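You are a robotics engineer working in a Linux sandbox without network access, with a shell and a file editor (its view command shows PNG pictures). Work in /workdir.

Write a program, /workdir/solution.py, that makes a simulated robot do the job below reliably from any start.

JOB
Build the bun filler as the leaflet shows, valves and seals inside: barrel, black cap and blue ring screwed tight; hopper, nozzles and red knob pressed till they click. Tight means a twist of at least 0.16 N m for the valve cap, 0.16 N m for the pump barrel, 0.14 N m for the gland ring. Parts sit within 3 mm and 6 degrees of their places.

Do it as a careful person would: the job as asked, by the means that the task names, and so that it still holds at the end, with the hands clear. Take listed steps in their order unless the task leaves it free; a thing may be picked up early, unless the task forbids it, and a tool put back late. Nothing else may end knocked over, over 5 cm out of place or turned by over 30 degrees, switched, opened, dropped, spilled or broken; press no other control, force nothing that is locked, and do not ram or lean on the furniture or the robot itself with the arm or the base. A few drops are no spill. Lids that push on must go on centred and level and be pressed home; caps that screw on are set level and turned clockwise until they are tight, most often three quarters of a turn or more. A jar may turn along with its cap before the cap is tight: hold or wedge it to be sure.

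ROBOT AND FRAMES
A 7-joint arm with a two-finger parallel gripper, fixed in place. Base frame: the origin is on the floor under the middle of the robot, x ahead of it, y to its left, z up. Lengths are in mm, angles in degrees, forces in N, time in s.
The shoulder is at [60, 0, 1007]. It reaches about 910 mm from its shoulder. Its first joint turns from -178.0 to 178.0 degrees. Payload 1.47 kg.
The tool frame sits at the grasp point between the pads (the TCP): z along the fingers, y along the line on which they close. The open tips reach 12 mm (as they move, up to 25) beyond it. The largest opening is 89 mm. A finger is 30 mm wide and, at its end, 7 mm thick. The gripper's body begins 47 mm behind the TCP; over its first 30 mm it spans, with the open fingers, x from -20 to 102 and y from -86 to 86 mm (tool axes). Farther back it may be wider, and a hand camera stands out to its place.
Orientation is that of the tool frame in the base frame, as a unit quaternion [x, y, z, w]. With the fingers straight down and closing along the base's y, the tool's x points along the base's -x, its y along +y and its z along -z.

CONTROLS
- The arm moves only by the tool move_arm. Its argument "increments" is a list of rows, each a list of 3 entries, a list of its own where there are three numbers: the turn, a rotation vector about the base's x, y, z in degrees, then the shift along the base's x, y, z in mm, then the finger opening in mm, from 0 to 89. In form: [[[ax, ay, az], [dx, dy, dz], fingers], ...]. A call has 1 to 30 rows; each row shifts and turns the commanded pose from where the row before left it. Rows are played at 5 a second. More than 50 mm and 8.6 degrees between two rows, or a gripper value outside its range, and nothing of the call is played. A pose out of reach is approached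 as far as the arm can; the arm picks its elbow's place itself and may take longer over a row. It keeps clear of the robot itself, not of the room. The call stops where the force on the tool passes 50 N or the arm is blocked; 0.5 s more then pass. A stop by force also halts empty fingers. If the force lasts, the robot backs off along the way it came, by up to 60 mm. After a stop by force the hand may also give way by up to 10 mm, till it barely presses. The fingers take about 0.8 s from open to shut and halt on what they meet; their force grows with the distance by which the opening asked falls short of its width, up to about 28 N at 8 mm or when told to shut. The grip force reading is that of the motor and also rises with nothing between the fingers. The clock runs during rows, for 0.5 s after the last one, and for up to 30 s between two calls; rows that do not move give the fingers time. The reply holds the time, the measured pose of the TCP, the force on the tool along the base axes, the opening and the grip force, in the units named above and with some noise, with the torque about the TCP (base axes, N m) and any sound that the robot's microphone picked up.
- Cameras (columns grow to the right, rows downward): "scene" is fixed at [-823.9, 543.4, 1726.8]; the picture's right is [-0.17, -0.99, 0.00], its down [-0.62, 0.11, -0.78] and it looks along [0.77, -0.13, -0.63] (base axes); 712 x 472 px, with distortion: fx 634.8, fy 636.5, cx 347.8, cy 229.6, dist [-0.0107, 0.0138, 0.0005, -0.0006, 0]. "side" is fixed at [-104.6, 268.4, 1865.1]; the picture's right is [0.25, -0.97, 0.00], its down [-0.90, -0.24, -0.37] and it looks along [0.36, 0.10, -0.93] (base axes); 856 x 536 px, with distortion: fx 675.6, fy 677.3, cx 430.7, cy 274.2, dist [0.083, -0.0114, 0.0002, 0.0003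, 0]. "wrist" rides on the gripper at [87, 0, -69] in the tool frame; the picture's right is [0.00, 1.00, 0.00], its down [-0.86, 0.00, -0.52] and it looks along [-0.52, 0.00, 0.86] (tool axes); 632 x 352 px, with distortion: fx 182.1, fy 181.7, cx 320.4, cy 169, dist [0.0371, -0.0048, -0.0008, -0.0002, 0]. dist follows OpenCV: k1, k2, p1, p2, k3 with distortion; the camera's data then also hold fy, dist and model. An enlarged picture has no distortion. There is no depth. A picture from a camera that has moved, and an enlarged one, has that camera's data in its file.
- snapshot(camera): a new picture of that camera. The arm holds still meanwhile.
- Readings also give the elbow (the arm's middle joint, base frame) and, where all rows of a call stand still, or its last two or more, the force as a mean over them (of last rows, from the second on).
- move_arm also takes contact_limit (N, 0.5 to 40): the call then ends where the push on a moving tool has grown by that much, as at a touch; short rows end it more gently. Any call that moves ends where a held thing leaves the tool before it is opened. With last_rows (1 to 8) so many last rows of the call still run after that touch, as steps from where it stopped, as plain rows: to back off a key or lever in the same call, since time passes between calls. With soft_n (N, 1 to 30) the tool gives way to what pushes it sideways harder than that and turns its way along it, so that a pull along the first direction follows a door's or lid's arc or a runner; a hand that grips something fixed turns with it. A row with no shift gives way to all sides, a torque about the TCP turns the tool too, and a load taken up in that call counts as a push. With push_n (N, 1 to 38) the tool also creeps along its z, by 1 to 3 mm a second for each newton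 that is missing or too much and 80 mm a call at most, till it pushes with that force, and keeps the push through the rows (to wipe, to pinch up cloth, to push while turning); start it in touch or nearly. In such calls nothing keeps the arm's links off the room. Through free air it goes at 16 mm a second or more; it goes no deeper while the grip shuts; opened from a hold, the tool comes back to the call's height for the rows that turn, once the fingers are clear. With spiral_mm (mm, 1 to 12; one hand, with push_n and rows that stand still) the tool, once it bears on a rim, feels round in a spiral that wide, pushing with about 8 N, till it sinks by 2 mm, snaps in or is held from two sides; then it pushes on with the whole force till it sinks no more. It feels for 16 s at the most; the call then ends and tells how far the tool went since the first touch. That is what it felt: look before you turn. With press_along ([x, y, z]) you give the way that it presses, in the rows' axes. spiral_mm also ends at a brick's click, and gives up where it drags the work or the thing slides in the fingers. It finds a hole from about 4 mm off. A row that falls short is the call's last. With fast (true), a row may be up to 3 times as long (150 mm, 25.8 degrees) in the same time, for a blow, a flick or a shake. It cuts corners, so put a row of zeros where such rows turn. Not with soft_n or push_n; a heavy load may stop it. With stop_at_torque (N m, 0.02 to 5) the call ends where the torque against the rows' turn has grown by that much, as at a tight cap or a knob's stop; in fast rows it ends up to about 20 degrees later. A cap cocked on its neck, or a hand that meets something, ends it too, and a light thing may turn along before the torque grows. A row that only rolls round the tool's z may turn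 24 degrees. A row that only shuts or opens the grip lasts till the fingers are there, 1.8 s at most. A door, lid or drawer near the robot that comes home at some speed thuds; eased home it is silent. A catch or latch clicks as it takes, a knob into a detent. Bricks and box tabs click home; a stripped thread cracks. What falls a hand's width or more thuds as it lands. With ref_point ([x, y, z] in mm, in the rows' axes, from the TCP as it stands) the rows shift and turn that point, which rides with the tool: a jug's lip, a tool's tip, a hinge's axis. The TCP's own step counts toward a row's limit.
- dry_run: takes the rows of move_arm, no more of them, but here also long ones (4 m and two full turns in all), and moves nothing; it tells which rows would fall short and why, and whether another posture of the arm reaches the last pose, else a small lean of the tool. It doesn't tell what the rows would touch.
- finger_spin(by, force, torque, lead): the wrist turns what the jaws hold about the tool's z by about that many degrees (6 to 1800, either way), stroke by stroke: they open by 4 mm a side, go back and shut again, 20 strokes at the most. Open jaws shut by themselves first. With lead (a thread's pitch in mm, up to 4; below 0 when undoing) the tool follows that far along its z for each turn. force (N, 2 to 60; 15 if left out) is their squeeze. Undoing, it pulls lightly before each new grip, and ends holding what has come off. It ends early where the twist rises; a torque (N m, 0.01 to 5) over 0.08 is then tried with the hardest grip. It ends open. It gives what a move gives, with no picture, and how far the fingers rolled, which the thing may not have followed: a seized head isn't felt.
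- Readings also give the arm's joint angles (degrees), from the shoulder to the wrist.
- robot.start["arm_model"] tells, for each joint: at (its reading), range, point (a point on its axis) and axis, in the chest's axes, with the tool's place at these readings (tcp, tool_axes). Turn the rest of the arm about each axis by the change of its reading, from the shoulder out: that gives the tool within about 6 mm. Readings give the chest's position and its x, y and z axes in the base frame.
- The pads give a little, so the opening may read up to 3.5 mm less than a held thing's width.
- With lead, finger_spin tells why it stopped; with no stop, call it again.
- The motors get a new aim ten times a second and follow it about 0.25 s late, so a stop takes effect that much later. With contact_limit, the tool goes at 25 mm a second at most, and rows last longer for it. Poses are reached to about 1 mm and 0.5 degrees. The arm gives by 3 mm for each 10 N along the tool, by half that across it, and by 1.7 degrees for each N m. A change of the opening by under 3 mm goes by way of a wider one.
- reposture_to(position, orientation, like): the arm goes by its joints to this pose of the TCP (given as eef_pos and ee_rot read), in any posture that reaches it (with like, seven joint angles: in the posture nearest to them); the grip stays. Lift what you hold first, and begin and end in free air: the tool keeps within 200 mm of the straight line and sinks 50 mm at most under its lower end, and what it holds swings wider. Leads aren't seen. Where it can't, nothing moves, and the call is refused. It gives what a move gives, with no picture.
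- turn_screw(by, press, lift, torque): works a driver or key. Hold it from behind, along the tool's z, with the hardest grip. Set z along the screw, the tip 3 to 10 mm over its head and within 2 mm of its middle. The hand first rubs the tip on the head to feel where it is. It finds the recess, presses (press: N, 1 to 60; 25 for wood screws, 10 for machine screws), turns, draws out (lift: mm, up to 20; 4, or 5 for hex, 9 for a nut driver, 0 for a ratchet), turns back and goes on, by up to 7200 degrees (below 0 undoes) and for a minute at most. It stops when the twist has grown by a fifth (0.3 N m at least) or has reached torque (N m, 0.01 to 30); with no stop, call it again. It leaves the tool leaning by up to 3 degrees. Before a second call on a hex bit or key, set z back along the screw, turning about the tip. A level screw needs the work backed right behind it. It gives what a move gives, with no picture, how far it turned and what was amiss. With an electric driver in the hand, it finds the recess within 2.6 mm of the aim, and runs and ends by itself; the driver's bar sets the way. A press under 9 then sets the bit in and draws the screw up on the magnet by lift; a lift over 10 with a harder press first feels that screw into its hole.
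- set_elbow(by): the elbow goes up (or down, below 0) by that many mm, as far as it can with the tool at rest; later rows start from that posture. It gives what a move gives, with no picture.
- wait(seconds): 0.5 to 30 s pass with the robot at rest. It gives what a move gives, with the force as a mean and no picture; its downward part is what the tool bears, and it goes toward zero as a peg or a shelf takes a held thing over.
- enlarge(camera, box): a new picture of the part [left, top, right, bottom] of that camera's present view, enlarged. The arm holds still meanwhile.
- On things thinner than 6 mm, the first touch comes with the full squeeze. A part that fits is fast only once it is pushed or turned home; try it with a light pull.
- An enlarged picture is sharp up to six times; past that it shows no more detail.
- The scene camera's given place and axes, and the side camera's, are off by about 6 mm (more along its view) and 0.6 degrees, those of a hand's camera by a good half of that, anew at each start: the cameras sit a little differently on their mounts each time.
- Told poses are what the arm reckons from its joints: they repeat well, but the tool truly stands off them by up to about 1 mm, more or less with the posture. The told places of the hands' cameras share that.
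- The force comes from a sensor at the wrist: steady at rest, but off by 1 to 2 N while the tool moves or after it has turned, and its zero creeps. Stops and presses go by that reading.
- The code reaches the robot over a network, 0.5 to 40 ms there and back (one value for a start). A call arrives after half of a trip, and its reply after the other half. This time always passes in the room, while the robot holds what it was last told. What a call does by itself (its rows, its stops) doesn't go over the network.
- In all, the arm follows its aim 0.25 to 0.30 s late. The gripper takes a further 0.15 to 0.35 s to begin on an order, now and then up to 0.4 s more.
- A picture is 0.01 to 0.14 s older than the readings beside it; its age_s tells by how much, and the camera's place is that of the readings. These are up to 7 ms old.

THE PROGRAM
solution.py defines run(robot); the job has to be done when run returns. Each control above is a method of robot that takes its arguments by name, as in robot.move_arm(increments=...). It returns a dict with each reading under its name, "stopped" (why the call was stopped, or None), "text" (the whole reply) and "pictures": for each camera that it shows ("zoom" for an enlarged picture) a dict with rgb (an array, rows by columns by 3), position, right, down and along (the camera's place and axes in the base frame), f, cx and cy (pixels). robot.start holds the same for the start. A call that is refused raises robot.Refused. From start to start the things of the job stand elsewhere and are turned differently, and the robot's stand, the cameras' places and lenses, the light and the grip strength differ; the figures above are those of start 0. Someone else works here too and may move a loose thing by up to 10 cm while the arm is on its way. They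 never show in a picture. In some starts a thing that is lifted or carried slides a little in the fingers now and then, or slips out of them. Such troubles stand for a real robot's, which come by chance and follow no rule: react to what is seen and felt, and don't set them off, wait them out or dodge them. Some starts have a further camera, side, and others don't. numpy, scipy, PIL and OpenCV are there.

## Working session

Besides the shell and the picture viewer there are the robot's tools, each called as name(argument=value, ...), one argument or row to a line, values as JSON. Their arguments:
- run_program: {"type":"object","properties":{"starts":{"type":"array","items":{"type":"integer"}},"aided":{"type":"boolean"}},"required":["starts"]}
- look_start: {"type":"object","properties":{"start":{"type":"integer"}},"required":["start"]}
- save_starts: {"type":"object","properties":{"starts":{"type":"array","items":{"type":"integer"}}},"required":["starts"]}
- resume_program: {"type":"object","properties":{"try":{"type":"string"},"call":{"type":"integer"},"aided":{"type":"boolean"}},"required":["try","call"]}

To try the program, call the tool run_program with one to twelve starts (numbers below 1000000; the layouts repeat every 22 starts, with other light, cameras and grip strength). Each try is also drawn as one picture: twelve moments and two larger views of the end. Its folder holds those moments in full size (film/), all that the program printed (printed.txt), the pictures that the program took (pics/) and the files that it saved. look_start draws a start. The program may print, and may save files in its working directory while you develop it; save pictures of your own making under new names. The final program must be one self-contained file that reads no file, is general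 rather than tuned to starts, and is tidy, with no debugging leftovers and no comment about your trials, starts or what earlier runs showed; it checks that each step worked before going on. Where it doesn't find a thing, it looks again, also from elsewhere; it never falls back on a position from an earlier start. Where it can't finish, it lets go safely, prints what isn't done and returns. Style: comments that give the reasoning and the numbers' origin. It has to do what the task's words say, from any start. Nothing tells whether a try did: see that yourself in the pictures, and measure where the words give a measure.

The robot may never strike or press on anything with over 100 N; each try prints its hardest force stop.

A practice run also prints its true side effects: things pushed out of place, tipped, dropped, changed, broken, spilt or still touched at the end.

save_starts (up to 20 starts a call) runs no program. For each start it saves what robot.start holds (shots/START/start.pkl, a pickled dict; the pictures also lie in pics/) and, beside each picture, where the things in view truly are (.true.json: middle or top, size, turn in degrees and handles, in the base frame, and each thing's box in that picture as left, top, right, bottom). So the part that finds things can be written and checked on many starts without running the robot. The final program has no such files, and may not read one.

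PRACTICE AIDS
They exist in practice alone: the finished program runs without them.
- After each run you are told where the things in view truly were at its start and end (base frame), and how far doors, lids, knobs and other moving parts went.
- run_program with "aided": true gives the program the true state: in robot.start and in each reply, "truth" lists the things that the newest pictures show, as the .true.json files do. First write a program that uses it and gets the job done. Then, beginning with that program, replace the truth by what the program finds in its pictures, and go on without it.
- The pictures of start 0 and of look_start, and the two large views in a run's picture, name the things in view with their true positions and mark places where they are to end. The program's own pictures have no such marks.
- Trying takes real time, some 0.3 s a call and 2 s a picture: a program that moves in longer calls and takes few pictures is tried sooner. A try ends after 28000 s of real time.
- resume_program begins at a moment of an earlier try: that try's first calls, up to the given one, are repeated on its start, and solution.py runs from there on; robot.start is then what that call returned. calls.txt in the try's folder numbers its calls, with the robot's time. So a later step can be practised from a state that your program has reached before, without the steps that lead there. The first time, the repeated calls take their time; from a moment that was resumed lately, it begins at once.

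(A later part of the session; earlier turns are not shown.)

View /tmp/m.jpg

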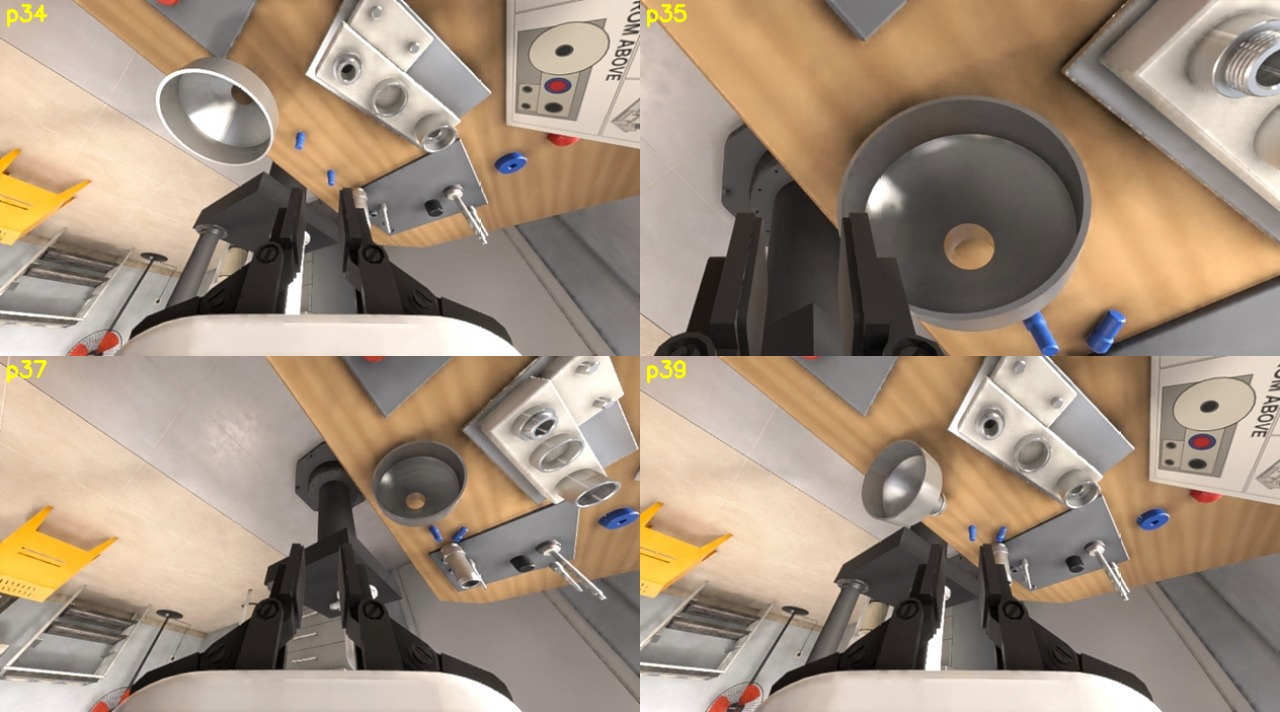

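```bash
cd /workdir && wc -l src/*.py && cat src/f_plan.py
```

```text
  203 src/a_head.py
  133 src/b_shapes.py
  224 src/c_arm.py
  332 src/d_vision.py
  131 src/e_room.py
  175 src/f_plan.py
   25 src/g_steps.py
  400 src/h_handler.py
  204 src/i_build.py
 1827 total


# ----------------------------------------------------------------------------------------
# Planning how to hold a part, so that the hand fits both where it is and where it is to go.
# ----------------------------------------------------------------------------------------

BACK_OFF = 45.0  # the hand comes and goes along its fingers over this length
CLEAR = 2.9  # the least distance that the hand keeps from all that it doesn't grip
PITCHES = (0, 6, -6, 12, -12, 20, -20, 30, -30, 40, -40, 50, 60, 68, 90, 110, 125, 135)

Grasp = namedtuple("Grasp", "cost pitch width frame")  # frame: the tool in the part's frame
Access = namedtuple("Access", "cost tool opening part")  # how the open hand gets at a part

# Taken by its flange, a lying hopper would swing mouth down. In this grasp, from the foot's
# side, the pads' edges lie under its cone, 25 mm from the flange, and prop it.
CRADLE = Grasp(20, 110, 44.6, pose(12.7 * UP, pointing_down(0, 110)) @ pose((7, 0, 19 - tip_reach(44.6))))


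@lru_cache(maxsize=None)
def grasps(kind):
    """The ways to hold a part with the fingers closing square to its axis, the firmest first."""
    ways = [CRADLE] * (kind is HOPPER)
    for pitch, (low, high, widths, side, handicap) in product(PITCHES, kind.holds):
        heights, widths = np.linspace(low, high, 30), np.linspace(*np.broadcast_to(widths, 2), 30)
        rotation, options = pointing_down(0, pitch), []
        corners = np.array([[-16, 0, 0], [16, 0, 0]]) @ rotation.T
        onward, centred = np.copysign(1, pitch), abs(corners[0, 0])
        # A grasp is set by how far down the part the tips' corners reach and how far past its
        # axis: the first is limited where the part stands, the second where it lies.
        for bottom, past in product(np.unique([-4, 1, low / 2, low, low + 3, (low + high) / 2]),
                                    (4.7, 7, 12, 20, 30, centred, 1.6 * centred)):
            tips = np.array([onward * (past - centred), side, bottom - corners[:, 2].min()])
            x, _, z = ((np.outer(heights, UP) + [0, side, 0] - tips) @ rotation).T
            held = (abs(x) < 14) & (z < 0.01) & (z > -35)
            firmness = min(held.mean() * (high - low) / min(high - low, 18), 1)
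            if firmness < 0.45 or bottom < low and abs(pitch) < 20:
                continue
            width = widths[held].max()
            frame = pose(tips, rotation) @ pose((0, 0, -tip_reach(width)))
            hand = apply(frame, hand_points(round(width + 2.4)))
            if kind.solids[0].distance(hand[kind.bounds.distance(hand) < 1]).min(initial=1) > 0.6:
                cost = (handicap + abs(pitch) / 10 + 4 * (1 - firmness) + abs(x[held].mean()) / 12
                        + abs(bottom - low) / 30)
                options.append(([cost, -bottom, past * (pitch >= 50)], Grasp(cost, pitch, width, frame)))
        kept = []
        for marks, grasp in sorted(options, key=lambda option: option[0]):
            if not any(np.all(np.less_equal(other, marks)) for other in kept):
                kept.append(marks)
                ways.append(grasp)
    return sorted(ways, key=lambda grasp: grasp.cost)


def suits(grasp, fixing):
    """Whether a part can be mounted in a grasp. To screw, the wrist must roll about its axis."""
    if fixing == "screw":
        return grasp.pitch == 0 and abs(grasp.frame[0, 3]) < 0.1
    return abs(grasp.pitch) <= 30


def steady(grasp, part):
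    """Whether a grasp holds a part against its weight. Only the hopper is heavy enough to swing."""
    by_flange = part.kind is HOPPER and grasp.width == CRADLE.width
    return not by_flange or (grasp is CRADLE) == (part.axis[2] < 0.95)


def backed_off(tool, by=BACK_OFF):
    return tool @ pose((0, 0, -by))


def squared_up(frame):
    """A round part's frame, turned about its own axis so that its y is level."""
    axis = frame[:3, 2]
    y = unit(np.cross(axis, frame[:3, 3] - SHOULDER) if abs(axis[2]) > 0.9999 else np.cross(UP, axis))
    return pose(frame[:3, 3], np.stack([np.cross(y, axis), y, axis], 1))


class Planner:
    """Chooses grasps that the arm can reach and for which the hand has room."""

    def __init__(self, arm, room):
        self.arm, self.room = arm, room
        self.refused = []  # poses to which the robot found no way

    def strain(self, tool):
        """How awkward a pose is for the arm; infinite where it can't get there."""
        posture = self.arm.posture(tool)
        if posture is None or any(norm((tool - other)[:3, 3]) < 60 and norm(turn_vector(tool @ inverse(other))) < 25
                                  for other in self.refused):
            return np.inf
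        joints, points = posture
        # The forearm and the wrist's housing are up to 85 mm thick about their axes.
        if self.room.clearance(np.linspace(points[3], points[4], 4), enough=85) < 85:
            return np.inf
        # With the upper arm leaning back the shoulder spins round; near the end of the roll
        # the elbow swings out.
        return max(8 - joints[1], 0) / 40 + abs(joints[6]) / 150 + max(abs(joints[6]) - 140, 0) / 15

    def access(self, part, grasp, left_out):
        """The best turn about a part's axis at which the open hand can come to a grasp, or None."""
        best = None
        tools = [squared_up(part.frame) @ pose(rotation=turn(roll * UP)) @ grasp.frame
                 for roll in range(0, 360, 10) if steady(grasp, part)]
        rolls = [abs(to_polar(tool)[3]) / 150 + abs(tool[2, 1]) * 3 for tool in tools]
        for least, tool in sorted(zip(rolls, tools), key=lambda pair: pair[0]):
            if best and least >= best.cost:
                break
            if tool[2, 2] > -0.3 or self.room.clearance(apply(tool, hand_points(round(grasp.width))), left_out, 4) < CLEAR:
                continue
            strain = self.strain(backed_off(tool))
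            if np.isinf(strain) or np.isinf(self.strain(tool)):
                continue
            way = [backed_off(tool, by) for by in (0, 12, 28, BACK_OFF)]
            way += [shifted(tool, 30 * UP), shifted(way[-1], 40 * UP), shifted(way[-1], 90 * UP)]
            for gap in (8, 4):
                opening, cost = round(grasp.width + 2 * gap), strain + abs(tool[2, 1]) * 3 + (8 - gap) / 8
                for frame in way:
                    clearance = self.room.clearance(apply(frame, hand_points(opening)), left_out, 12)
                    cost += (12 - clearance) / 20
                    if clearance < CLEAR or best and cost >= best.cost:
                        break
                else:
                    best = Access(cost, tool, opening, part)
        return best

    def transfer(self, part, goals, allowed=lambda grasp: True):
        """The best way to take a part and put it in one of the poses: (grasp, take, put) or None."""
        best, least = None, np.inf
        for grasp in filter(allowed, grasps(part.kind)):
            if grasp.cost > least or best and grasp.cost > best[0].cost + 0.75:
                break
            take = self.access(part, grasp, [part])
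            for goal in goals if take else ():
                put = self.access(Thing(part.kind, goal), grasp, [part])
                if put and grasp.cost + take.cost + put.cost < least:
                    best, least = (grasp, take, put), grasp.cost + take.cost + put.cost
                    break
        return best

    def to_seat(self, part, seat, fixing):
        """The way from where a part is straight to its place on the filler, or None."""
        plan = self.transfer(part, [seat], lambda grasp: suits(grasp, fixing))
        return plan if plan and self.fits_at(Thing(part.kind, seat), plan[0], fixing, [part]) else None

    def fits_at(self, seated, grasp, fixing, left_out):
        """Whether the hand has room to mount a part; to screw it, it must have room all round."""
        put = self.access(seated, grasp, left_out)
        return put and all(
            self.room.clearance(apply(put.tool @ pose(rotation=turn(roll * UP)), hand_points(put.opening)),
                                left_out, 4) > CLEAR for roll in range(0, 360 * (fixing == "screw"), 15))

    def hindrances(self, part, seated, fixing):
        """What to move when a part can't go straight to its seat, the most promising first."""
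        def neighbours(thing):
            gaps = {other: norm((other.middle - thing.middle)[:2]) - other.kind.girth
                    for other in self.room.loose if other is not part}
            return [other for other in sorted(gaps, key=gaps.get) if gaps[other] < 110][:2]

        if any(self.fits_at(seated, grasp, fixing, [part]) for grasp in grasps(part.kind) if suits(grasp, fixing)):
            return [part] + neighbours(part)
        return neighbours(seated)

    def aside(self, part):
        """The way to stand a part on a free spot or, failing that, to lay it down handier there."""
        spots = self.room.free_spots(part)
        plan = self.transfer(part, [pose(spot) for spot in spots], lambda grasp: grasp.pitch < 90)
        if plan or not part.kind.lying:
            return plan
        # With its top more or less toward the robot it is the easiest to stand up from there.
        goals = (shifted(resting(part.kind, *part.kind.lying, azimuth_of(spot - SHOULDER) + 90 + skew), spot)
                 for spot in spots for skew in (70, -70, 100, -100, 30, -30))
        handy = (goal for goal in goals
                 if self.room.clearance(apply(goal, part.kind.skin) + 3 * UP, [part], 3) > 1
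                 and any(self.access(Thing(part.kind, goal), grasp, [part])
                         for grasp in grasps(part.kind) if 30 <= grasp.pitch < 90))
        return self.transfer(part, list(islice(handy, 10)))
```

```bash
cd /workdir && cat src/h_handler.py
```

```text
# ----------------------------------------------------------------------------------------
# Getting about, looking, and handling parts.
# ----------------------------------------------------------------------------------------

CRUISE = TABLE + 150  # hand and load travel above the tallest loose part, wherever it is moved
SEEN = 0.4  # from close by, a thing that is there shows at least this share of its edges
SLIDE = 27.0  # the longest hold is 31 mm, so a part can slide this far and still be held


class Handler:
    """Finds things with the hand camera, and takes, carries and sets down parts."""

    def __init__(self, robot):
        self.robot, self.arm, self.room = robot, Arm(robot), Room()
        self.planner = Planner(self.arm, self.room)
        self.lens = robot.start["pictures"]["wrist"]
        # The camera's told place and the TCP's differ by a fixed shift; all here goes by the TCP's.
        self.offset = self.lens["position"] - (self.arm.tool @ CAMERA)[:3, 3]
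        self.mount = np.zeros(7)
        self.surveys = 0
        self.held = self.grasp = None  # the part in the fingers, and how it was to be held
        self.gripped = self.in_hand = None  # its pose in the tool frame: at first, and as last seen

    # Travelling

    def outline(self, tool):
        """Points all over the hand and its load with the tool at a pose."""
        points = hand_points(round(self.arm.width))
        if self.held:  # with the 20 mm that a route keeps anyway, this allows for any slide
            points = np.vstack([points, apply(self.in_hand, self.held.kind.skin[::3]) - 10 * tool[2, :3]])
        return apply(tool, points)

    def clearance(self, tool, enough=30):
        return self.room.clearance(self.outline(tool), [self.held], enough)

    def raised(self, tool, height):
        """The pose over this one with hand and load that high, drawn in as reach demands."""
        lift = max(height - self.outline(tool)[:, 2].min(), 0) * UP
        frames = [shifted(tool, lift - pull * level(to_polar(tool)[0]))
                  for pull in (0, 10, 25, 50, -25, 80, -50, 120, -100)]
        return next((frame for frame in frames if self.arm.posture(frame)), frames[0])

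    def routes(self, goal):
        """Ways from here, over all things, to a pose above the goal; the lowest come first."""
        start = self.arm.tool
        for strict, detour in product((True, False), (False, True)):
            for height in np.arange(CRUISE, OVERHEAD, 30):
                first, last = self.raised(start, height), self.raised(goal, height)
                # The detour has the fingers straight down at half reach, where the arm is at ease.
                azimuth, _, z, heading, *_ = (to_polar(first) + to_polar(last)) / 2
                middle = from_polar([azimuth, 540, z, heading, 0, 0]) if detour else first
                route = [first] + polar_path(first, middle) * detour + polar_path(middle, last)
                legs = polar_path(start, first) + polar_path(goal, last)
                if (all(self.clearance(frame, 20) >= 20 for frame in route)
                        and not (strict and any(self.clearance(frame, 1) < 1 for frame in legs))
                        and not (strict and any(self.arm.posture(frame) is None for frame in route))):
                    yield route
                    break

    def travel_over(self, goal):
        for second_thought in (False, True):
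            self.untangle(second_thought)
            for route in self.routes(goal):
                if self.arm.can_follow(route + [goal]):
                    self.arm.move(route)
                    self.arm.raise_elbow()
                    return
        self.planner.refused.append(goal)
        raise Mishap("the arm has no way to where it should go")

    def approach(self, goal):
        """Moves in among the things, slowly and ready to stop at a touch. Whether it got there."""
        arm, back = self.arm, (self.arm.tool - goal)[:3, 3]
        # Stopped from full speed the hand would run on a little, so the last rows grow shorter.
        frames = [shifted(goal, left * unit(back)) for left in (4, 1, 0) if left <= norm(back)]
        return not arm.play(arm.rows(frames, 5) + [arm.row()], contact_limit=6)

    def come_down(self, goal):
        if not self.approach(goal):
            raise Mishap("the hand has met something on its way down")

    def untangle(self, anyway):
        """Puts the arm in its plain posture if the shoulder or the wrist has turned over."""
        arm = self.arm
        _, _, shoulder, _, forearm, wrist, _ = arm.reading["joint angles"]
        if anyway or abs(shoulder) > 100 or abs(forearm) > 120 or wrist < 0:
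            # On its way by the joints the tool may sink by 50 mm.
            arm.play(arm.rows([self.raised(arm.tool, height) for height in (CRUISE, OVERHEAD + 20)]))
            azimuth, _, height, *_ = to_polar(arm.tool)
            if height > OVERHEAD:
                arm.reposture(from_polar([azimuth, 500, height, 0, 0, 0]))

    # Looking

    def photograph(self, box):
        data = self.robot.enlarge(camera="wrist", box=[float(side) for side in box])["pictures"]["zoom"]
        axes = Rotation.from_matrix(np.stack([data["right"], data["down"], data["along"]], 1))
        told = pose(data["position"] - self.offset, axes.as_matrix())
        screens = [Thing(hand_in_view(round(self.arm.width)), told @ inverse(CAMERA))]
        if self.held:
            screens.append(Thing(self.held.kind, screens[0].frame @ self.in_hand))
        return Picture(data, told, self.mount, screens)

    def zoom(self, points, margin=12):
        """A picture just large enough for the points and a margin; six times is the sharpest."""
        q = apply(inverse(self.arm.tool @ CAMERA), points)
        scale = self.lens["f"] / np.maximum(q[:, 2:], 20)
        low, high = ((q[:, :2] - margin) * scale).min(0), ((q[:, :2] + margin) * scale).max(0)
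        size = np.array(self.lens["rgb"].shape[1::-1])
        half = size / 2 * np.clip(((high - low) / size).max(), 1 / 6, 1)
        centre = np.clip((low + high) / 2 + [self.lens["cx"], self.lens["cy"]], half, size - half)
        return self.photograph([*(centre - half), *(centre + half)])

    def viewpoint(self, target, sideways, lean, heading=0):
        """A free tool pose that has the target in the upper part of the view, or None."""
        axes = from_polar([azimuth_of(target - SHOULDER), 0, 0, heading, 0, -lean])
        for distance in (270, 310, 360):
            tool = shifted(axes, target - apply(axes @ CAMERA, distance * unit([sideways, -0.35, 1])))
            if self.outline(tool)[:, 2].min() >= CRUISE and self.arm.posture(tool) and self.clearance(tool) >= 30:
                return tool
        return None

    def look_at(self, thing, margins=(12,)):
        """Pictures of a thing from the two places that show most of it from well apart."""
        points = apply(thing.frame, thing.kind.skin[::len(thing.kind.skin) // 150 + 1])
        views = []
        for sideways, lean in product((-0.45, 0, 0.45), (0, 14, -14, 28, -28, 42)):
            tool = self.viewpoint(thing.middle, sideways, lean)
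            if tool is not None:
                eye = (tool @ CAMERA)[:3, 3]
                share = in_sight(points, eye, self.room.others(thing, self.held)).mean() + 0.01
                worth = share / (1 + self.planner.strain(tool) + abs(lean) / 150)
                views.append((worth, tool, eye - thing.middle))
        if not views:
            raise Mishap(f"the camera can't get a view of the {thing.kind.name}")
        pair = max(product(views, views), key=lambda two: two[0][0] * two[1][0]
                   * (1 + min(angle_between(two[0][2], two[1][2]), 40)))
        pictures = []
        for _, tool, _ in sorted(pair, key=lambda view: norm(view[1] - self.arm.tool)):
            self.travel_over(tool)
            pictures += [self.zoom(points, margin) for margin in margins]
        return pictures

    def survey(self, azimuth):
        """Pictures of the whole table along three arcs; each further survey looks from between them."""
        size = np.array(self.lens["rgb"].shape[1::-1])
        shift = wrap(self.surveys * 137) / 180
        self.surveys += 1
        pictures = []
        # Radius, lean, half the arc and number of pictures: they overlap by half and cover the
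        # arm's reach. The box is the part of the view above the fingers, enlarged twice.
        for radius, lean, arc, count in ((460, -12, 50, 5), (560, 8, -63, 8), (620, 30, 56, 8)):
            for angle in azimuth + 10 * shift + np.linspace(-arc, arc, count):
                self.travel_over(from_polar([angle, radius, OVERHEAD, 0, 0, -lean - 8 * shift]))
                pictures.append(self.photograph([*size * (0.27, 0.06), *size * (0.745, 0.535)]))
        return pictures

    def table_azimuth(self):
        """Where, within reach, the scene camera sees wood at the table's height."""
        scene = self.robot.start["pictures"]["scene"]
        told = pose(scene["position"], np.stack([scene["right"], scene["down"], scene["along"]], 1))
        picture = Picture(scene, told, np.zeros(7), [])
        ways = np.array([radius * level(azimuth) for radius in range(500, 800, 50) for azimuth in range(-120, 121, 2)])
        points = ways + [*SHOULDER[:2], TABLE]
        wood = picture.inside(picture.project(points)[0]) & picture.shows("wood", points)
        return azimuth_of(ways[wood].sum(0))

    def get_to_know_room(self):
        """Finds the base, calibrates the camera on it, and finds everything else."""
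        room = self.room
        self.untangle(True)
        for turned in (0, 40, -40):
            pictures = self.survey(self.table_azimuth() + turned)
            room.find_table(pictures)
            room.base = room.find_fixture(BASE, pictures)
            if room.base:
                break
        else:
            raise Mishap("the base is nowhere to be seen")
        self.calibrate(pictures)
        for kind in (LEAFLET, FITTINGS_BOARD, PARTS_BOARD):
            room.furniture += filter(None, [room.find_fixture(kind, pictures)])
        # Only views with the wrist rolled tell a shift of the camera from one of the base.
        rolled = []
        for heading, sideways in ((-125, 0), (-60, 0.4), (60, -0.4), (125, 0)):
            views = (self.viewpoint(room.base.middle, sideways, lean, heading) for lean in (0, 14, 28, 42))
            for tool in islice((tool for tool in views if tool is not None), 1):
                self.travel_over(tool)
                rolled.append(self.zoom(apply(room.base.frame, BASE.skin), 0))
        self.calibrate(pictures + rolled)
        for thing in room.furniture:
            thing.frame = fit(thing, pictures, freedom((3, 3, 0), (0, 0, 1))).frame
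        for kind, count in PARTS.items():
            room.loose += room.find_parts(kind, count, pictures)

    def calibrate(self, pictures):
        """Fits the camera's mount, which is said to be off by some 4 mm and 0.4 degrees."""
        self.room.base = fit(self.room.base, pictures, freedom((5, 5, 0.7), (0, 0, 2)), blur=8,
                             mount_slack=np.array([4, 4, 6, 0.4, 0.4, 0.4, 0.3]))

    def follow_base(self, pictures, slack):
        """Refines the base's pose by the pictures. Whether it is still about where it was."""
        room = self.room
        seen = fit(room.base, pictures, freedom((slack, slack, 0), (0, 0, slack / 4)), room.others(self.held), 2 * slack)
        if seen.score > SEEN:
            room.base.frame = seen.frame
        return seen.score > SEEN

    def find_base_again(self):
        print("The base isn't where it was; looking for it.")
        room, base = self.room, self.room.base
        found = room.find_fixture(base.kind, self.look_at(base, margins=(110,)), centre=base.middle, radius=200)
        found = found or room.find_fixture(base.kind, self.survey(to_polar(base.frame)[0]))
        if not found:
            raise Mishap("the base is nowhere to be seen")
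        base.frame = shifted(found.frame, (base.foot - found.foot) * UP)

    def inspect(self, part, frames=()):
        """Looks closely at a part, where it was or in the given other poses. Whether it is there."""
        pictures = self.look_at(part, margins=(12, 150))
        close, wide = pictures[::2], pictures[1::2]
        if norm(part.middle - self.room.base.middle) < BASE.radius:
            self.follow_base(pictures, 1)

        def fitted(frame, slack=3):
            free = freedom((slack, slack, slack), (3 * slack, 3 * slack, 0), frame[:3, :3])
            return fit(Thing(part.kind, frame), close, free, self.room.others(part), slack + 1)

        over = turned_about(part.kind.middle, turn([0, 180, 0]))
        fits = [fitted(frame) for frame in [part.frame] + (list(frames) or [squared_up(part.frame) @ over])]
        if max(thing.score for thing in fits) < CONVINCING:  # it may be askew or pushed a little
            for way in map(level, range(0, 360, 60)):
                askew = turned_about(part.foot + part.kind.girth * way, turn(15 * np.cross(UP, way)))
                fits += [fitted(askew @ frame, 6) for frame in [part.frame] + list(frames)[-1:]]
                fits += [fitted(shifted(part.frame, 9 * way), 6)]
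        # The pose that it was taken to have gives way only to a clearly better one.
        seen = max(fits, key=lambda thing: thing.score + 0.03 * (thing is fits[0]))
        if seen.score < SEEN:
            return False
        if part.kind is SEAL and seen.axis[2] < 0:  # it is the same either way up
            seen.frame = seen.frame @ over
        part.frame, part.score = seen.frame, seen.score
        self.check_neighbours(part, wide)
        return True

    def check_neighbours(self, part, pictures):
        """Finds anew those loose parts round this one that someone has moved."""
        room = self.room
        for thing in [thing for thing in room.loose if thing is not part]:
            others = room.others(thing)
            points = apply(thing.frame, thing.kind.skin[::7])
            clear = [picture for picture in pictures if picture.sees(points, others).mean() > 0.8]
            if clear and fit(thing, clear, freedom((2, 2, 1)), others, blur=2).score < 0.35:
                room.loose.remove(thing)
                found = room.find_parts(thing.kind, 1, pictures, centre=thing.middle, radius=150)
                # If it isn't found now, it is looked for when its turn comes.
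                room.loose += [other for other in found if other.score > CONVINCING]

    def find(self, kind, frames=lambda part: ()):
        """A loose part of a kind, just seen from close by, or None. frames: what else its pose may be."""
        room, ghosts, surveys = self.room, [], 0
        while True:
            part = next((thing for thing in room.loose if thing.kind is kind), None)
            if part and self.inspect(part, frames(part)):
                return part
            if part:
                room.loose.remove(part)
                ghosts.append(part)
            if ghosts == [part]:
                print(f"The {kind.name} isn't where it was; looking for it.")
                pictures = self.look_at(part, margins=(170,))
                room.loose[:0] = room.find_parts(kind, 1, pictures, centre=part.middle, radius=250)
            elif not part and surveys < 3:
                surveys += 1
                room.loose[:0] = room.find_parts(kind, 1, self.survey(to_polar(room.base.frame)[0]), ghosts[1:])
            elif not part:
                return None

    # Handling

    def take(self, part, grasp, access):
        """Grips a part, after a last look from just above it."""
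        arm, tool = self.arm, access.tool
        arm.opening = access.opening
        self.travel_over(backed_off(tool))
        self.come_down(backed_off(tool))
        seen = fit(part, [self.zoom(apply(part.frame, part.kind.skin))], freedom((1.5, 1.5, 0.3)),
                   self.room.things, blur=2)
        if seen.score < SEEN - 0.1:
            raise Mishap(f"the {part.kind.name} has been moved")
        tool, part.frame = shifted(tool, seen.foot - part.foot), seen.frame
        self.come_down(tool)
        arm.settle(tool)
        arm.set_fingers(grasp.width - part.kind.squeeze)
        if not max(grasp.width - 4.5, arm.opening + 1) < arm.width < grasp.width + 3:
            raise Mishap(f"the fingers closed to {arm.width} mm, not on the {part.kind.name}")
        # The pads square the part up and centre it between them.
        self.in_hand = inverse(arm.tool) @ part.frame
        pinched = np.array([0, 0, tip_reach(grasp.width) - 5])
        squared = swing(self.in_hand[:3, 2], self.in_hand[:3, 2] * [1, 0, 1])
        self.in_hand = turned_about(pinched, squared) @ self.in_hand
        self.in_hand[1, 3] = inverse(grasp.frame)[1, 3]
        self.held, self.grasp, self.gripped = part, grasp, self.in_hand
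        self.room.loose.sort(key=lambda thing: thing is not part)

    def has_hold(self):
        return bool(self.held) and self.arm.width > max(self.grasp.width - 6, self.arm.opening + 0.7)

    def lift(self):
        """Lifts the held part off; the limit is the hopper's weight and the sensor's error, twice."""
        arm, name, rest = self.arm, self.held.kind.name, self.arm.tool
        stopped = arm.play(arm.rows([shifted(rest, 25 * UP)], 5), contact_limit=10)
        if not self.has_hold():
            raise Mishap(f"the {name} slipped out")
        if stopped:
            arm.play(arm.rows([rest], 2), contact_limit=6)
            self.let_go(self.grasp.width + 8)
            raise Mishap(f"the {name} is caught on something")

    def check_hold(self, also=np.zeros((0, 3))):
        """Sees how the part sits in the fingers. Returns the picture, which also shows the points."""
        part = self.held
        if not self.has_hold():
            raise Mishap(f"the {part.kind.name} slipped out")
        picture = self.zoom(np.vstack([apply(self.arm.tool @ self.in_hand, part.kind.skin), also]), 16)
        hand, load = picture.screens
        picture.screens = [hand]
        # Between flat pads a part can slide two ways and swivel; pinched by its wall it also sags.
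        sag = 3 if abs(self.in_hand[1, 3]) > 20 else 0.5
        slack = freedom((1.5, sag / 2, 1.5), (sag, 3, sag), hand.frame[:3, :3])
        seen = fit(load, [picture], slack, blur=2)
        # Slid along itself a long part still matches half its edges, so every slide is tried.
        pinched = apply(hand.frame, [0, 0, tip_reach(self.grasp.width) - 5])
        slips = [turned_about(pinched, turn(angle * hand.frame[:3, 1])) @ shifted(hand.frame @ self.gripped, -way * UP)
                 for way in np.arange(0, min(part.kind.height, SLIDE), 5) for angle in (0, 9, -9, 18, -18)]
        slipped = max((fit(Thing(part.kind, frame), [picture], 2 * slack, blur=3) for frame in slips),
                      key=lambda thing: thing.score)
        if slipped.score > seen.score + 0.07:
            seen = slipped
        self.in_hand, part.score = inverse(hand.frame) @ seen.frame, seen.score
        picture.screens = [hand, seen]
        return picture

    def tool_for(self, tool, frame):
        """The pose nearest to this one that gives the held part the foot and the axis of a frame."""
        part = tool @ self.in_hand
        tool = turned_about(part[:3, 3], swing(part[:3, 2], frame[:3, 2])) @ tool
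        return shifted(tool, frame[:3, 3] - part[:3, 3])

    def lower(self, goal, limit, unloaded, stride=2.0):
        """Lowers the tool to a pose, stride by stride, until it bears limit newtons or a catch takes.

        A stride adds 6 N at the most, since the arm gives 3 mm for 10 N. Under a load it also
        gives sideways, so each stride steers back over the goal; but where a bore or a peg
        pushes the part aside, the goal yields. Returns how far short of the goal it ended.
        """
        arm, goal, caught = self.arm, goal[:3, 3], self.arm.caught
        yielded = np.zeros(3)
        for _ in range(int((arm.tool[2, 3] - goal[2] + limit) / stride) + 3):
            *side, push = arm.force - unloaded
            if arm.tool[2, 3] - goal[2] < 0.4 or push > limit or arm.caught > caught or not self.has_hold():
                break
            give = 0.1 * unit([*side, 0]) * max(norm(side) - 1 - 0.08 * push, 0)  # beyond the sensor's error
            yielded = np.clip(yielded + give, -2.5, 2.5)
            way = goal + yielded - arm.tool[:3, 3]
            arm.nudge(give + [*(0.5 * way[:2]), max(min(way[2], -0.8), -stride)])
        if not self.has_hold():
            raise Mishap(f"the {self.held.kind.name} slipped out")
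        return arm.tool[2, 3] - goal[2]

    def ease(self, unloaded):
        """Takes the push off, so that the hand doesn't spring when it opens."""
        for _ in range(5):
            load = self.arm.force - unloaded
            if norm(load) > 2.5:
                self.arm.nudge(load * [0.1, 0.1, 0.3])

    def let_go(self, opening):
        """Opens the fingers and draws them back."""
        if self.held:
            self.held.frame = self.arm.tool @ self.in_hand
        self.held = None
        self.arm.set_fingers(opening)
        self.arm.move([backed_off(self.arm.tool)], step=8)

    def set_down(self, access):
        """Sets the held part down on a free spot, by feel: it is let go wherever it touches."""
        part, above = self.held, shifted(access.tool, (SLIDE + 8) * UP)
        self.travel_over(above)
        if self.approach(above):
            self.check_hold()
            tool = self.tool_for(access.tool, access.part.frame)
            if self.room.clearance(apply(tool, hand_points(access.opening)), [part]) < 2 or not self.arm.posture(tool):
                tool = access.tool  # it has swivelled too far to be put right; it is taken anew afterwards
            gap = apply(tool @ self.in_hand, part.kind.skin)[:, 2].min() - self.room.ground(access.part.middle[None])[0]
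            if self.approach(shifted(tool, (4 - gap) * UP)):
                self.lower(shifted(tool, (-3 - gap) * UP), 1.5, self.arm.force, 1)
        self.let_go(access.opening)
```

```bash
cd /workdir && cat src/i_build.py src/g_steps.py
```

```text
# ----------------------------------------------------------------------------------------
# The job.
# ----------------------------------------------------------------------------------------

TIGHT = 0.28  # N m: near twice what is asked, since a thread loses 0.01 N m for each degree back
HARDEST_PRESS = 24.0  # the catches take under 15 N; at about 30 N a part slides in the fingers
LIGHT_PRESS = 8.0


def catches_after(step):
    """How many catches have to hold once a step is done."""
    return sum(other.fixing == "click" for other in STEPS[:STEPS.index(step) + 1])


class Builder(Handler):
    """Does the leaflet's steps."""

    def place(self, step, height):
        """Where the step's part belongs, with its foot at a height."""
        return self.room.base.frame @ pose((*step.port, height))

    def misfit(self, part, step):
        """How far a part's top, which is never hidden, is beside and above its place, and its tilt."""
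        top = part.kind.height * UP
        offset = apply(part.frame, top) - apply(self.place(step, step.seat), top)
        return norm(offset[:2]), offset[2], angle_between(part.axis, UP)

    def hover(self, step):
        """Brings the held part over its port, following the base if that has been moved."""
        for _ in range(3):
            put = self.planner.access(Thing(step.kind, self.place(step, step.rest)), self.grasp, [self.held])
            if not put:
                break
            self.travel_over(shifted(put.tool, (step.entry + SLIDE + 8 - step.rest) * UP))
            self.check_hold()
            if self.follow_base([self.zoom(apply(self.room.base.frame, self.room.base.kind.skin), 0)], 2):
                return put
            self.find_base_again()
        raise Mishap(f"the {step.name} can't be brought over its place")

    def line_up(self, step, put):
        """Holds the part just over its port, by a picture that shows both."""
        self.come_down(self.tool_for(put.tool, self.place(step, step.entry + 14)))
        port = apply(self.place(step, step.entry), Box((-30, -30, -30), (30, 30, 0)).skin(60))
        self.follow_base([self.check_hold(port)], 0.7)
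        self.come_down(self.tool_for(put.tool, self.place(step, step.entry + 9)))

    def insert(self, step):
        """Lowers the held part into or onto its port, as far as it goes freely."""
        arm, put = self.arm, self.hover(step)
        for feel_round in (False, True, True):
            self.line_up(step, put)
            unloaded, goal = arm.force, self.tool_for(put.tool, self.place(step, step.rest))
            short = self.lower(goal, 4, unloaded)
            if short > 2.5 and feel_round and step.kind is not SEAL:  # a seal is held too lightly
                arm.play([arm.row()] * 5, push_n=8, spiral_mm=4)
                short = self.lower(pose([*arm.tool[:2, 3], goal[2, 3]]), 4, unloaded)
            if short < 2.5 or arm.caught > catches_after(step) - (step.fixing == "click"):
                return put, unloaded
            print(f"The {step.name} stopped {short:.0f} mm short.")
            self.ease(unloaded)
            arm.move([shifted(arm.tool, (step.entry + 14 - step.rest - short) * UP)], step=3)
        raise Mishap(f"the {step.name} doesn't go in")

    def press(self, step, unloaded):
        """Presses the held part home. Whether it, and all before it, is fast."""
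        arm = self.arm
        # The lid has no catch, but pressing it also closes the hopper's if that has let go.
        force = HARDEST_PRESS if arm.caught < catches_after(step) else LIGHT_PRESS
        self.lower(shifted(arm.tool, (step.seat - step.rest - 6) * UP), force, unloaded, 1.2)
        self.ease(unloaded)
        if step.fixing == "click" and arm.caught < catches_after(step) and self.resists_pull(unloaded):
            arm.caught += 1
        return arm.caught >= catches_after(step)

    def resists_pull(self, unloaded):
        """Tries a catch that wasn't heard with 4 N; the weakest lets go at 8 N."""
        arm, rest = self.arm, self.arm.tool
        for _ in range(8):
            if unloaded[2] - arm.force[2] < 4 and arm.tool[2, 3] < rest[2, 3] + 2:
                arm.nudge(0.8 * UP)
        resists = unloaded[2] - arm.force[2] >= 4
        self.lower(rest, 2, unloaded, 1)
        self.ease(unloaded)
        return resists

    def screw(self, step, unloaded, again):
        """Turns the held part clockwise until it is tight. Whether it got so."""
        arm = self.arm
        self.lower(shifted(arm.tool, -3 * UP), 2, unloaded, 1)
        self.ease(unloaded)
        self.held.frame, self.held = self.place(step, step.seat), None
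        if again:  # it may be cocked on its thread
            arm.spin(by=-360, force=25, torque=2 * TIGHT, lead=-2)
        for _ in range(4):  # the threads are three turns long
            axis = self.place(step, arm.tool[2, 3] - self.room.base.foot[2])
            square = pose(axis[:3, 3], swing(arm.tool[:3, 2], -UP) @ arm.tool[:3, :3])
            if norm((square - arm.tool)[:3, 3]) > 1.5 or angle_between(arm.tool[:3, 2], -UP) > 1.5:
                arm.set_fingers(max(arm.opening, self.grasp.width + 8))
                arm.settle(square)
            tight = arm.spin(by=720, force=25, torque=TIGHT, lead=2)
            if arm.reading["stopped"]:
                return tight
        return False

    def mount_part(self, part, step, plan, on_port):
        """Takes a part, puts it in its place and makes it fast. Whether it got fast."""
        grasp, put, _ = plan
        self.take(part, grasp, put)
        unloaded, fast = self.arm.force, True
        if not on_port:
            self.lift()
            put, unloaded = self.insert(step)
        if step.fixing == "screw":
            fast = self.screw(step, unloaded, on_port)
        elif step.fixing == "drop":
            self.ease(unloaded)
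        else:
            fast = self.press(step, unloaded)
        self.let_go(put.opening)
        part.frame = self.place(step, step.seat)
        return fast

    def make_room(self, part, step):
        """Sets a part down more handily or, where the hand has no room, moves a neighbour away."""
        for thing in self.planner.hindrances(part, Thing(step.kind, self.place(step, step.rest)), step.fixing):
            plan = (thing is part or self.inspect(thing)) and self.planner.aside(thing)
            if plan:
                self.take(thing, *plan[:2])
                self.lift()
                self.set_down(plan[2])
                self.room.loose.sort(key=lambda other: other is not part)
                return
        raise Mishap(f"the hand can't get at the {part.kind.name}")

    def recover(self):
        """After a mishap: sets down what is still held, and gets the open hand out of the way."""
        arm, part = self.arm, self.held
        if self.has_hold():
            spots = [Thing(part.kind, pose(spot)) for spot in self.room.free_spots(part)]
            for place in spots + [Thing(part.kind, part.frame)]:
                put = self.planner.access(place, self.grasp, [part])
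                if put:
                    self.set_down(put)
                    return
            self.approach(shifted(arm.tool, (TABLE - arm.tool[2, 3]) * UP))  # onto whatever is below
        self.let_go(max(arm.width + 12, arm.opening))
        arm.note(self.robot.wait(seconds=3))  # it has fallen, and may still roll
        part.frame = pose([*part.middle[:2], self.room.ground(part.middle[None])[0]])

    def do(self, step):
        """Works on a step until the pictures show its part seated. Whether they do."""
        def heights(part):
            near = self.misfit(part, step)[0] < 20
            return [self.place(step, height) for height in np.linspace(step.seat, step.entry, 4)] * bool(near)

        room, fast, on_port = self.room, False, False
        for _ in range(12):
            try:
                if self.held:
                    self.recover()
                part = self.find(step.kind, heights)
                if not part:
                    print(f"No {step.kind.name} is to be seen.")
                    break
                beside, above, tilt = self.misfit(part, step)
                if (fast or step.fixing == "drop") and beside < 3 and abs(above) < 2.5 and tilt < 6:
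                    room.loose.remove(part)
                    room.base.kind = room.base.kind.plus(step.kind, step.port, step.seat)
                    return True
                # A part that sits on its port but isn't home gets one more go from there.
                on_port = not on_port and step.fixing != "drop" and beside < 3 and tilt < 6
                fast, plan = False, self.planner.to_seat(part, self.place(step, step.rest), step.fixing)
                if plan:
                    fast = self.mount_part(part, step, plan, on_port)
                else:
                    self.make_room(part, step)
            except (Mishap, self.robot.Refused) as trouble:
                print(f"At the {step.name}: {trouble}.")
        return False

    def withdraw(self):
        """Leaves the hand empty, open and well above the table."""
        if self.held:
            self.recover()
        self.travel_over(from_polar([to_polar(self.arm.tool)[0], 500, OVERHEAD, 0, 0, 0]))
        self.arm.set_fingers(WIDE)


def run(robot):
    builder, left = Builder(robot), list(STEPS)
    try:
        builder.get_to_know_room()
        while left and builder.do(left[0]):
            left.pop(0)
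    except (Mishap, robot.Refused) as trouble:
        print(f"Giving up: {trouble}.")
    try:
        builder.withdraw()
    except (Mishap, robot.Refused) as trouble:
        print(f"The hand isn't clear: {trouble}.")
    print(f"Not done: {', '.join(step.name for step in left)}." if left else "The bun filler is built.")


# ----------------------------------------------------------------------------------------
# The leaflet's steps, in its order. Heights are those of the part's foot over the table:
# entry, where it meets what it goes onto; rest, down to where the hand lowers it freely;
# seat, where it ends. The fingers don't fit into the sockets, so the inlet valve and the
# seals are let go with the tips on the rim and slide down the last centimetre in the bore.
# ----------------------------------------------------------------------------------------

Step = namedtuple("Step", "name kind port entry rest seat fixing")
STEPS = [
    Step("inlet valve", VALVE, INLET, 72, 48, 38, "drop"),
    Step("outlet valve", VALVE, OUTLET, 62, 38.5, 38, "drop"),
    Step("black cap", CAP, OUTLET, 74, 60, 52, "screw"),
    Step("hopper seal", SEAL, INLET, 74, 72.3, 56, "drop"),
    Step("barrel seal", SEAL, PUMP, 54, 54.3, 38, "drop"),
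    Step("barrel", BARREL, PUMP, 54, 50, 44, "screw"),
    Step("piston", PISTON, PUMP, 134, 44.5, 44, "drop"),
    Step("blue ring", GLAND, PUMP, 169, 130, 124, "screw"),
    Step("red knob", KNOB, PUMP, 169, 165, 160, "click"),
    Step("hopper", HOPPER, INLET, 74, 68, 62, "click"),
    Step("lid", LID, INLET, 172, 166, 164, "press"),
    Step("first nozzle", NOZZLE, SPIGOTS[0], 42, 37, 30, "click"),
    Step("second nozzle", NOZZLE, SPIGOTS[1], 42, 37, 30, "click"),
]
```

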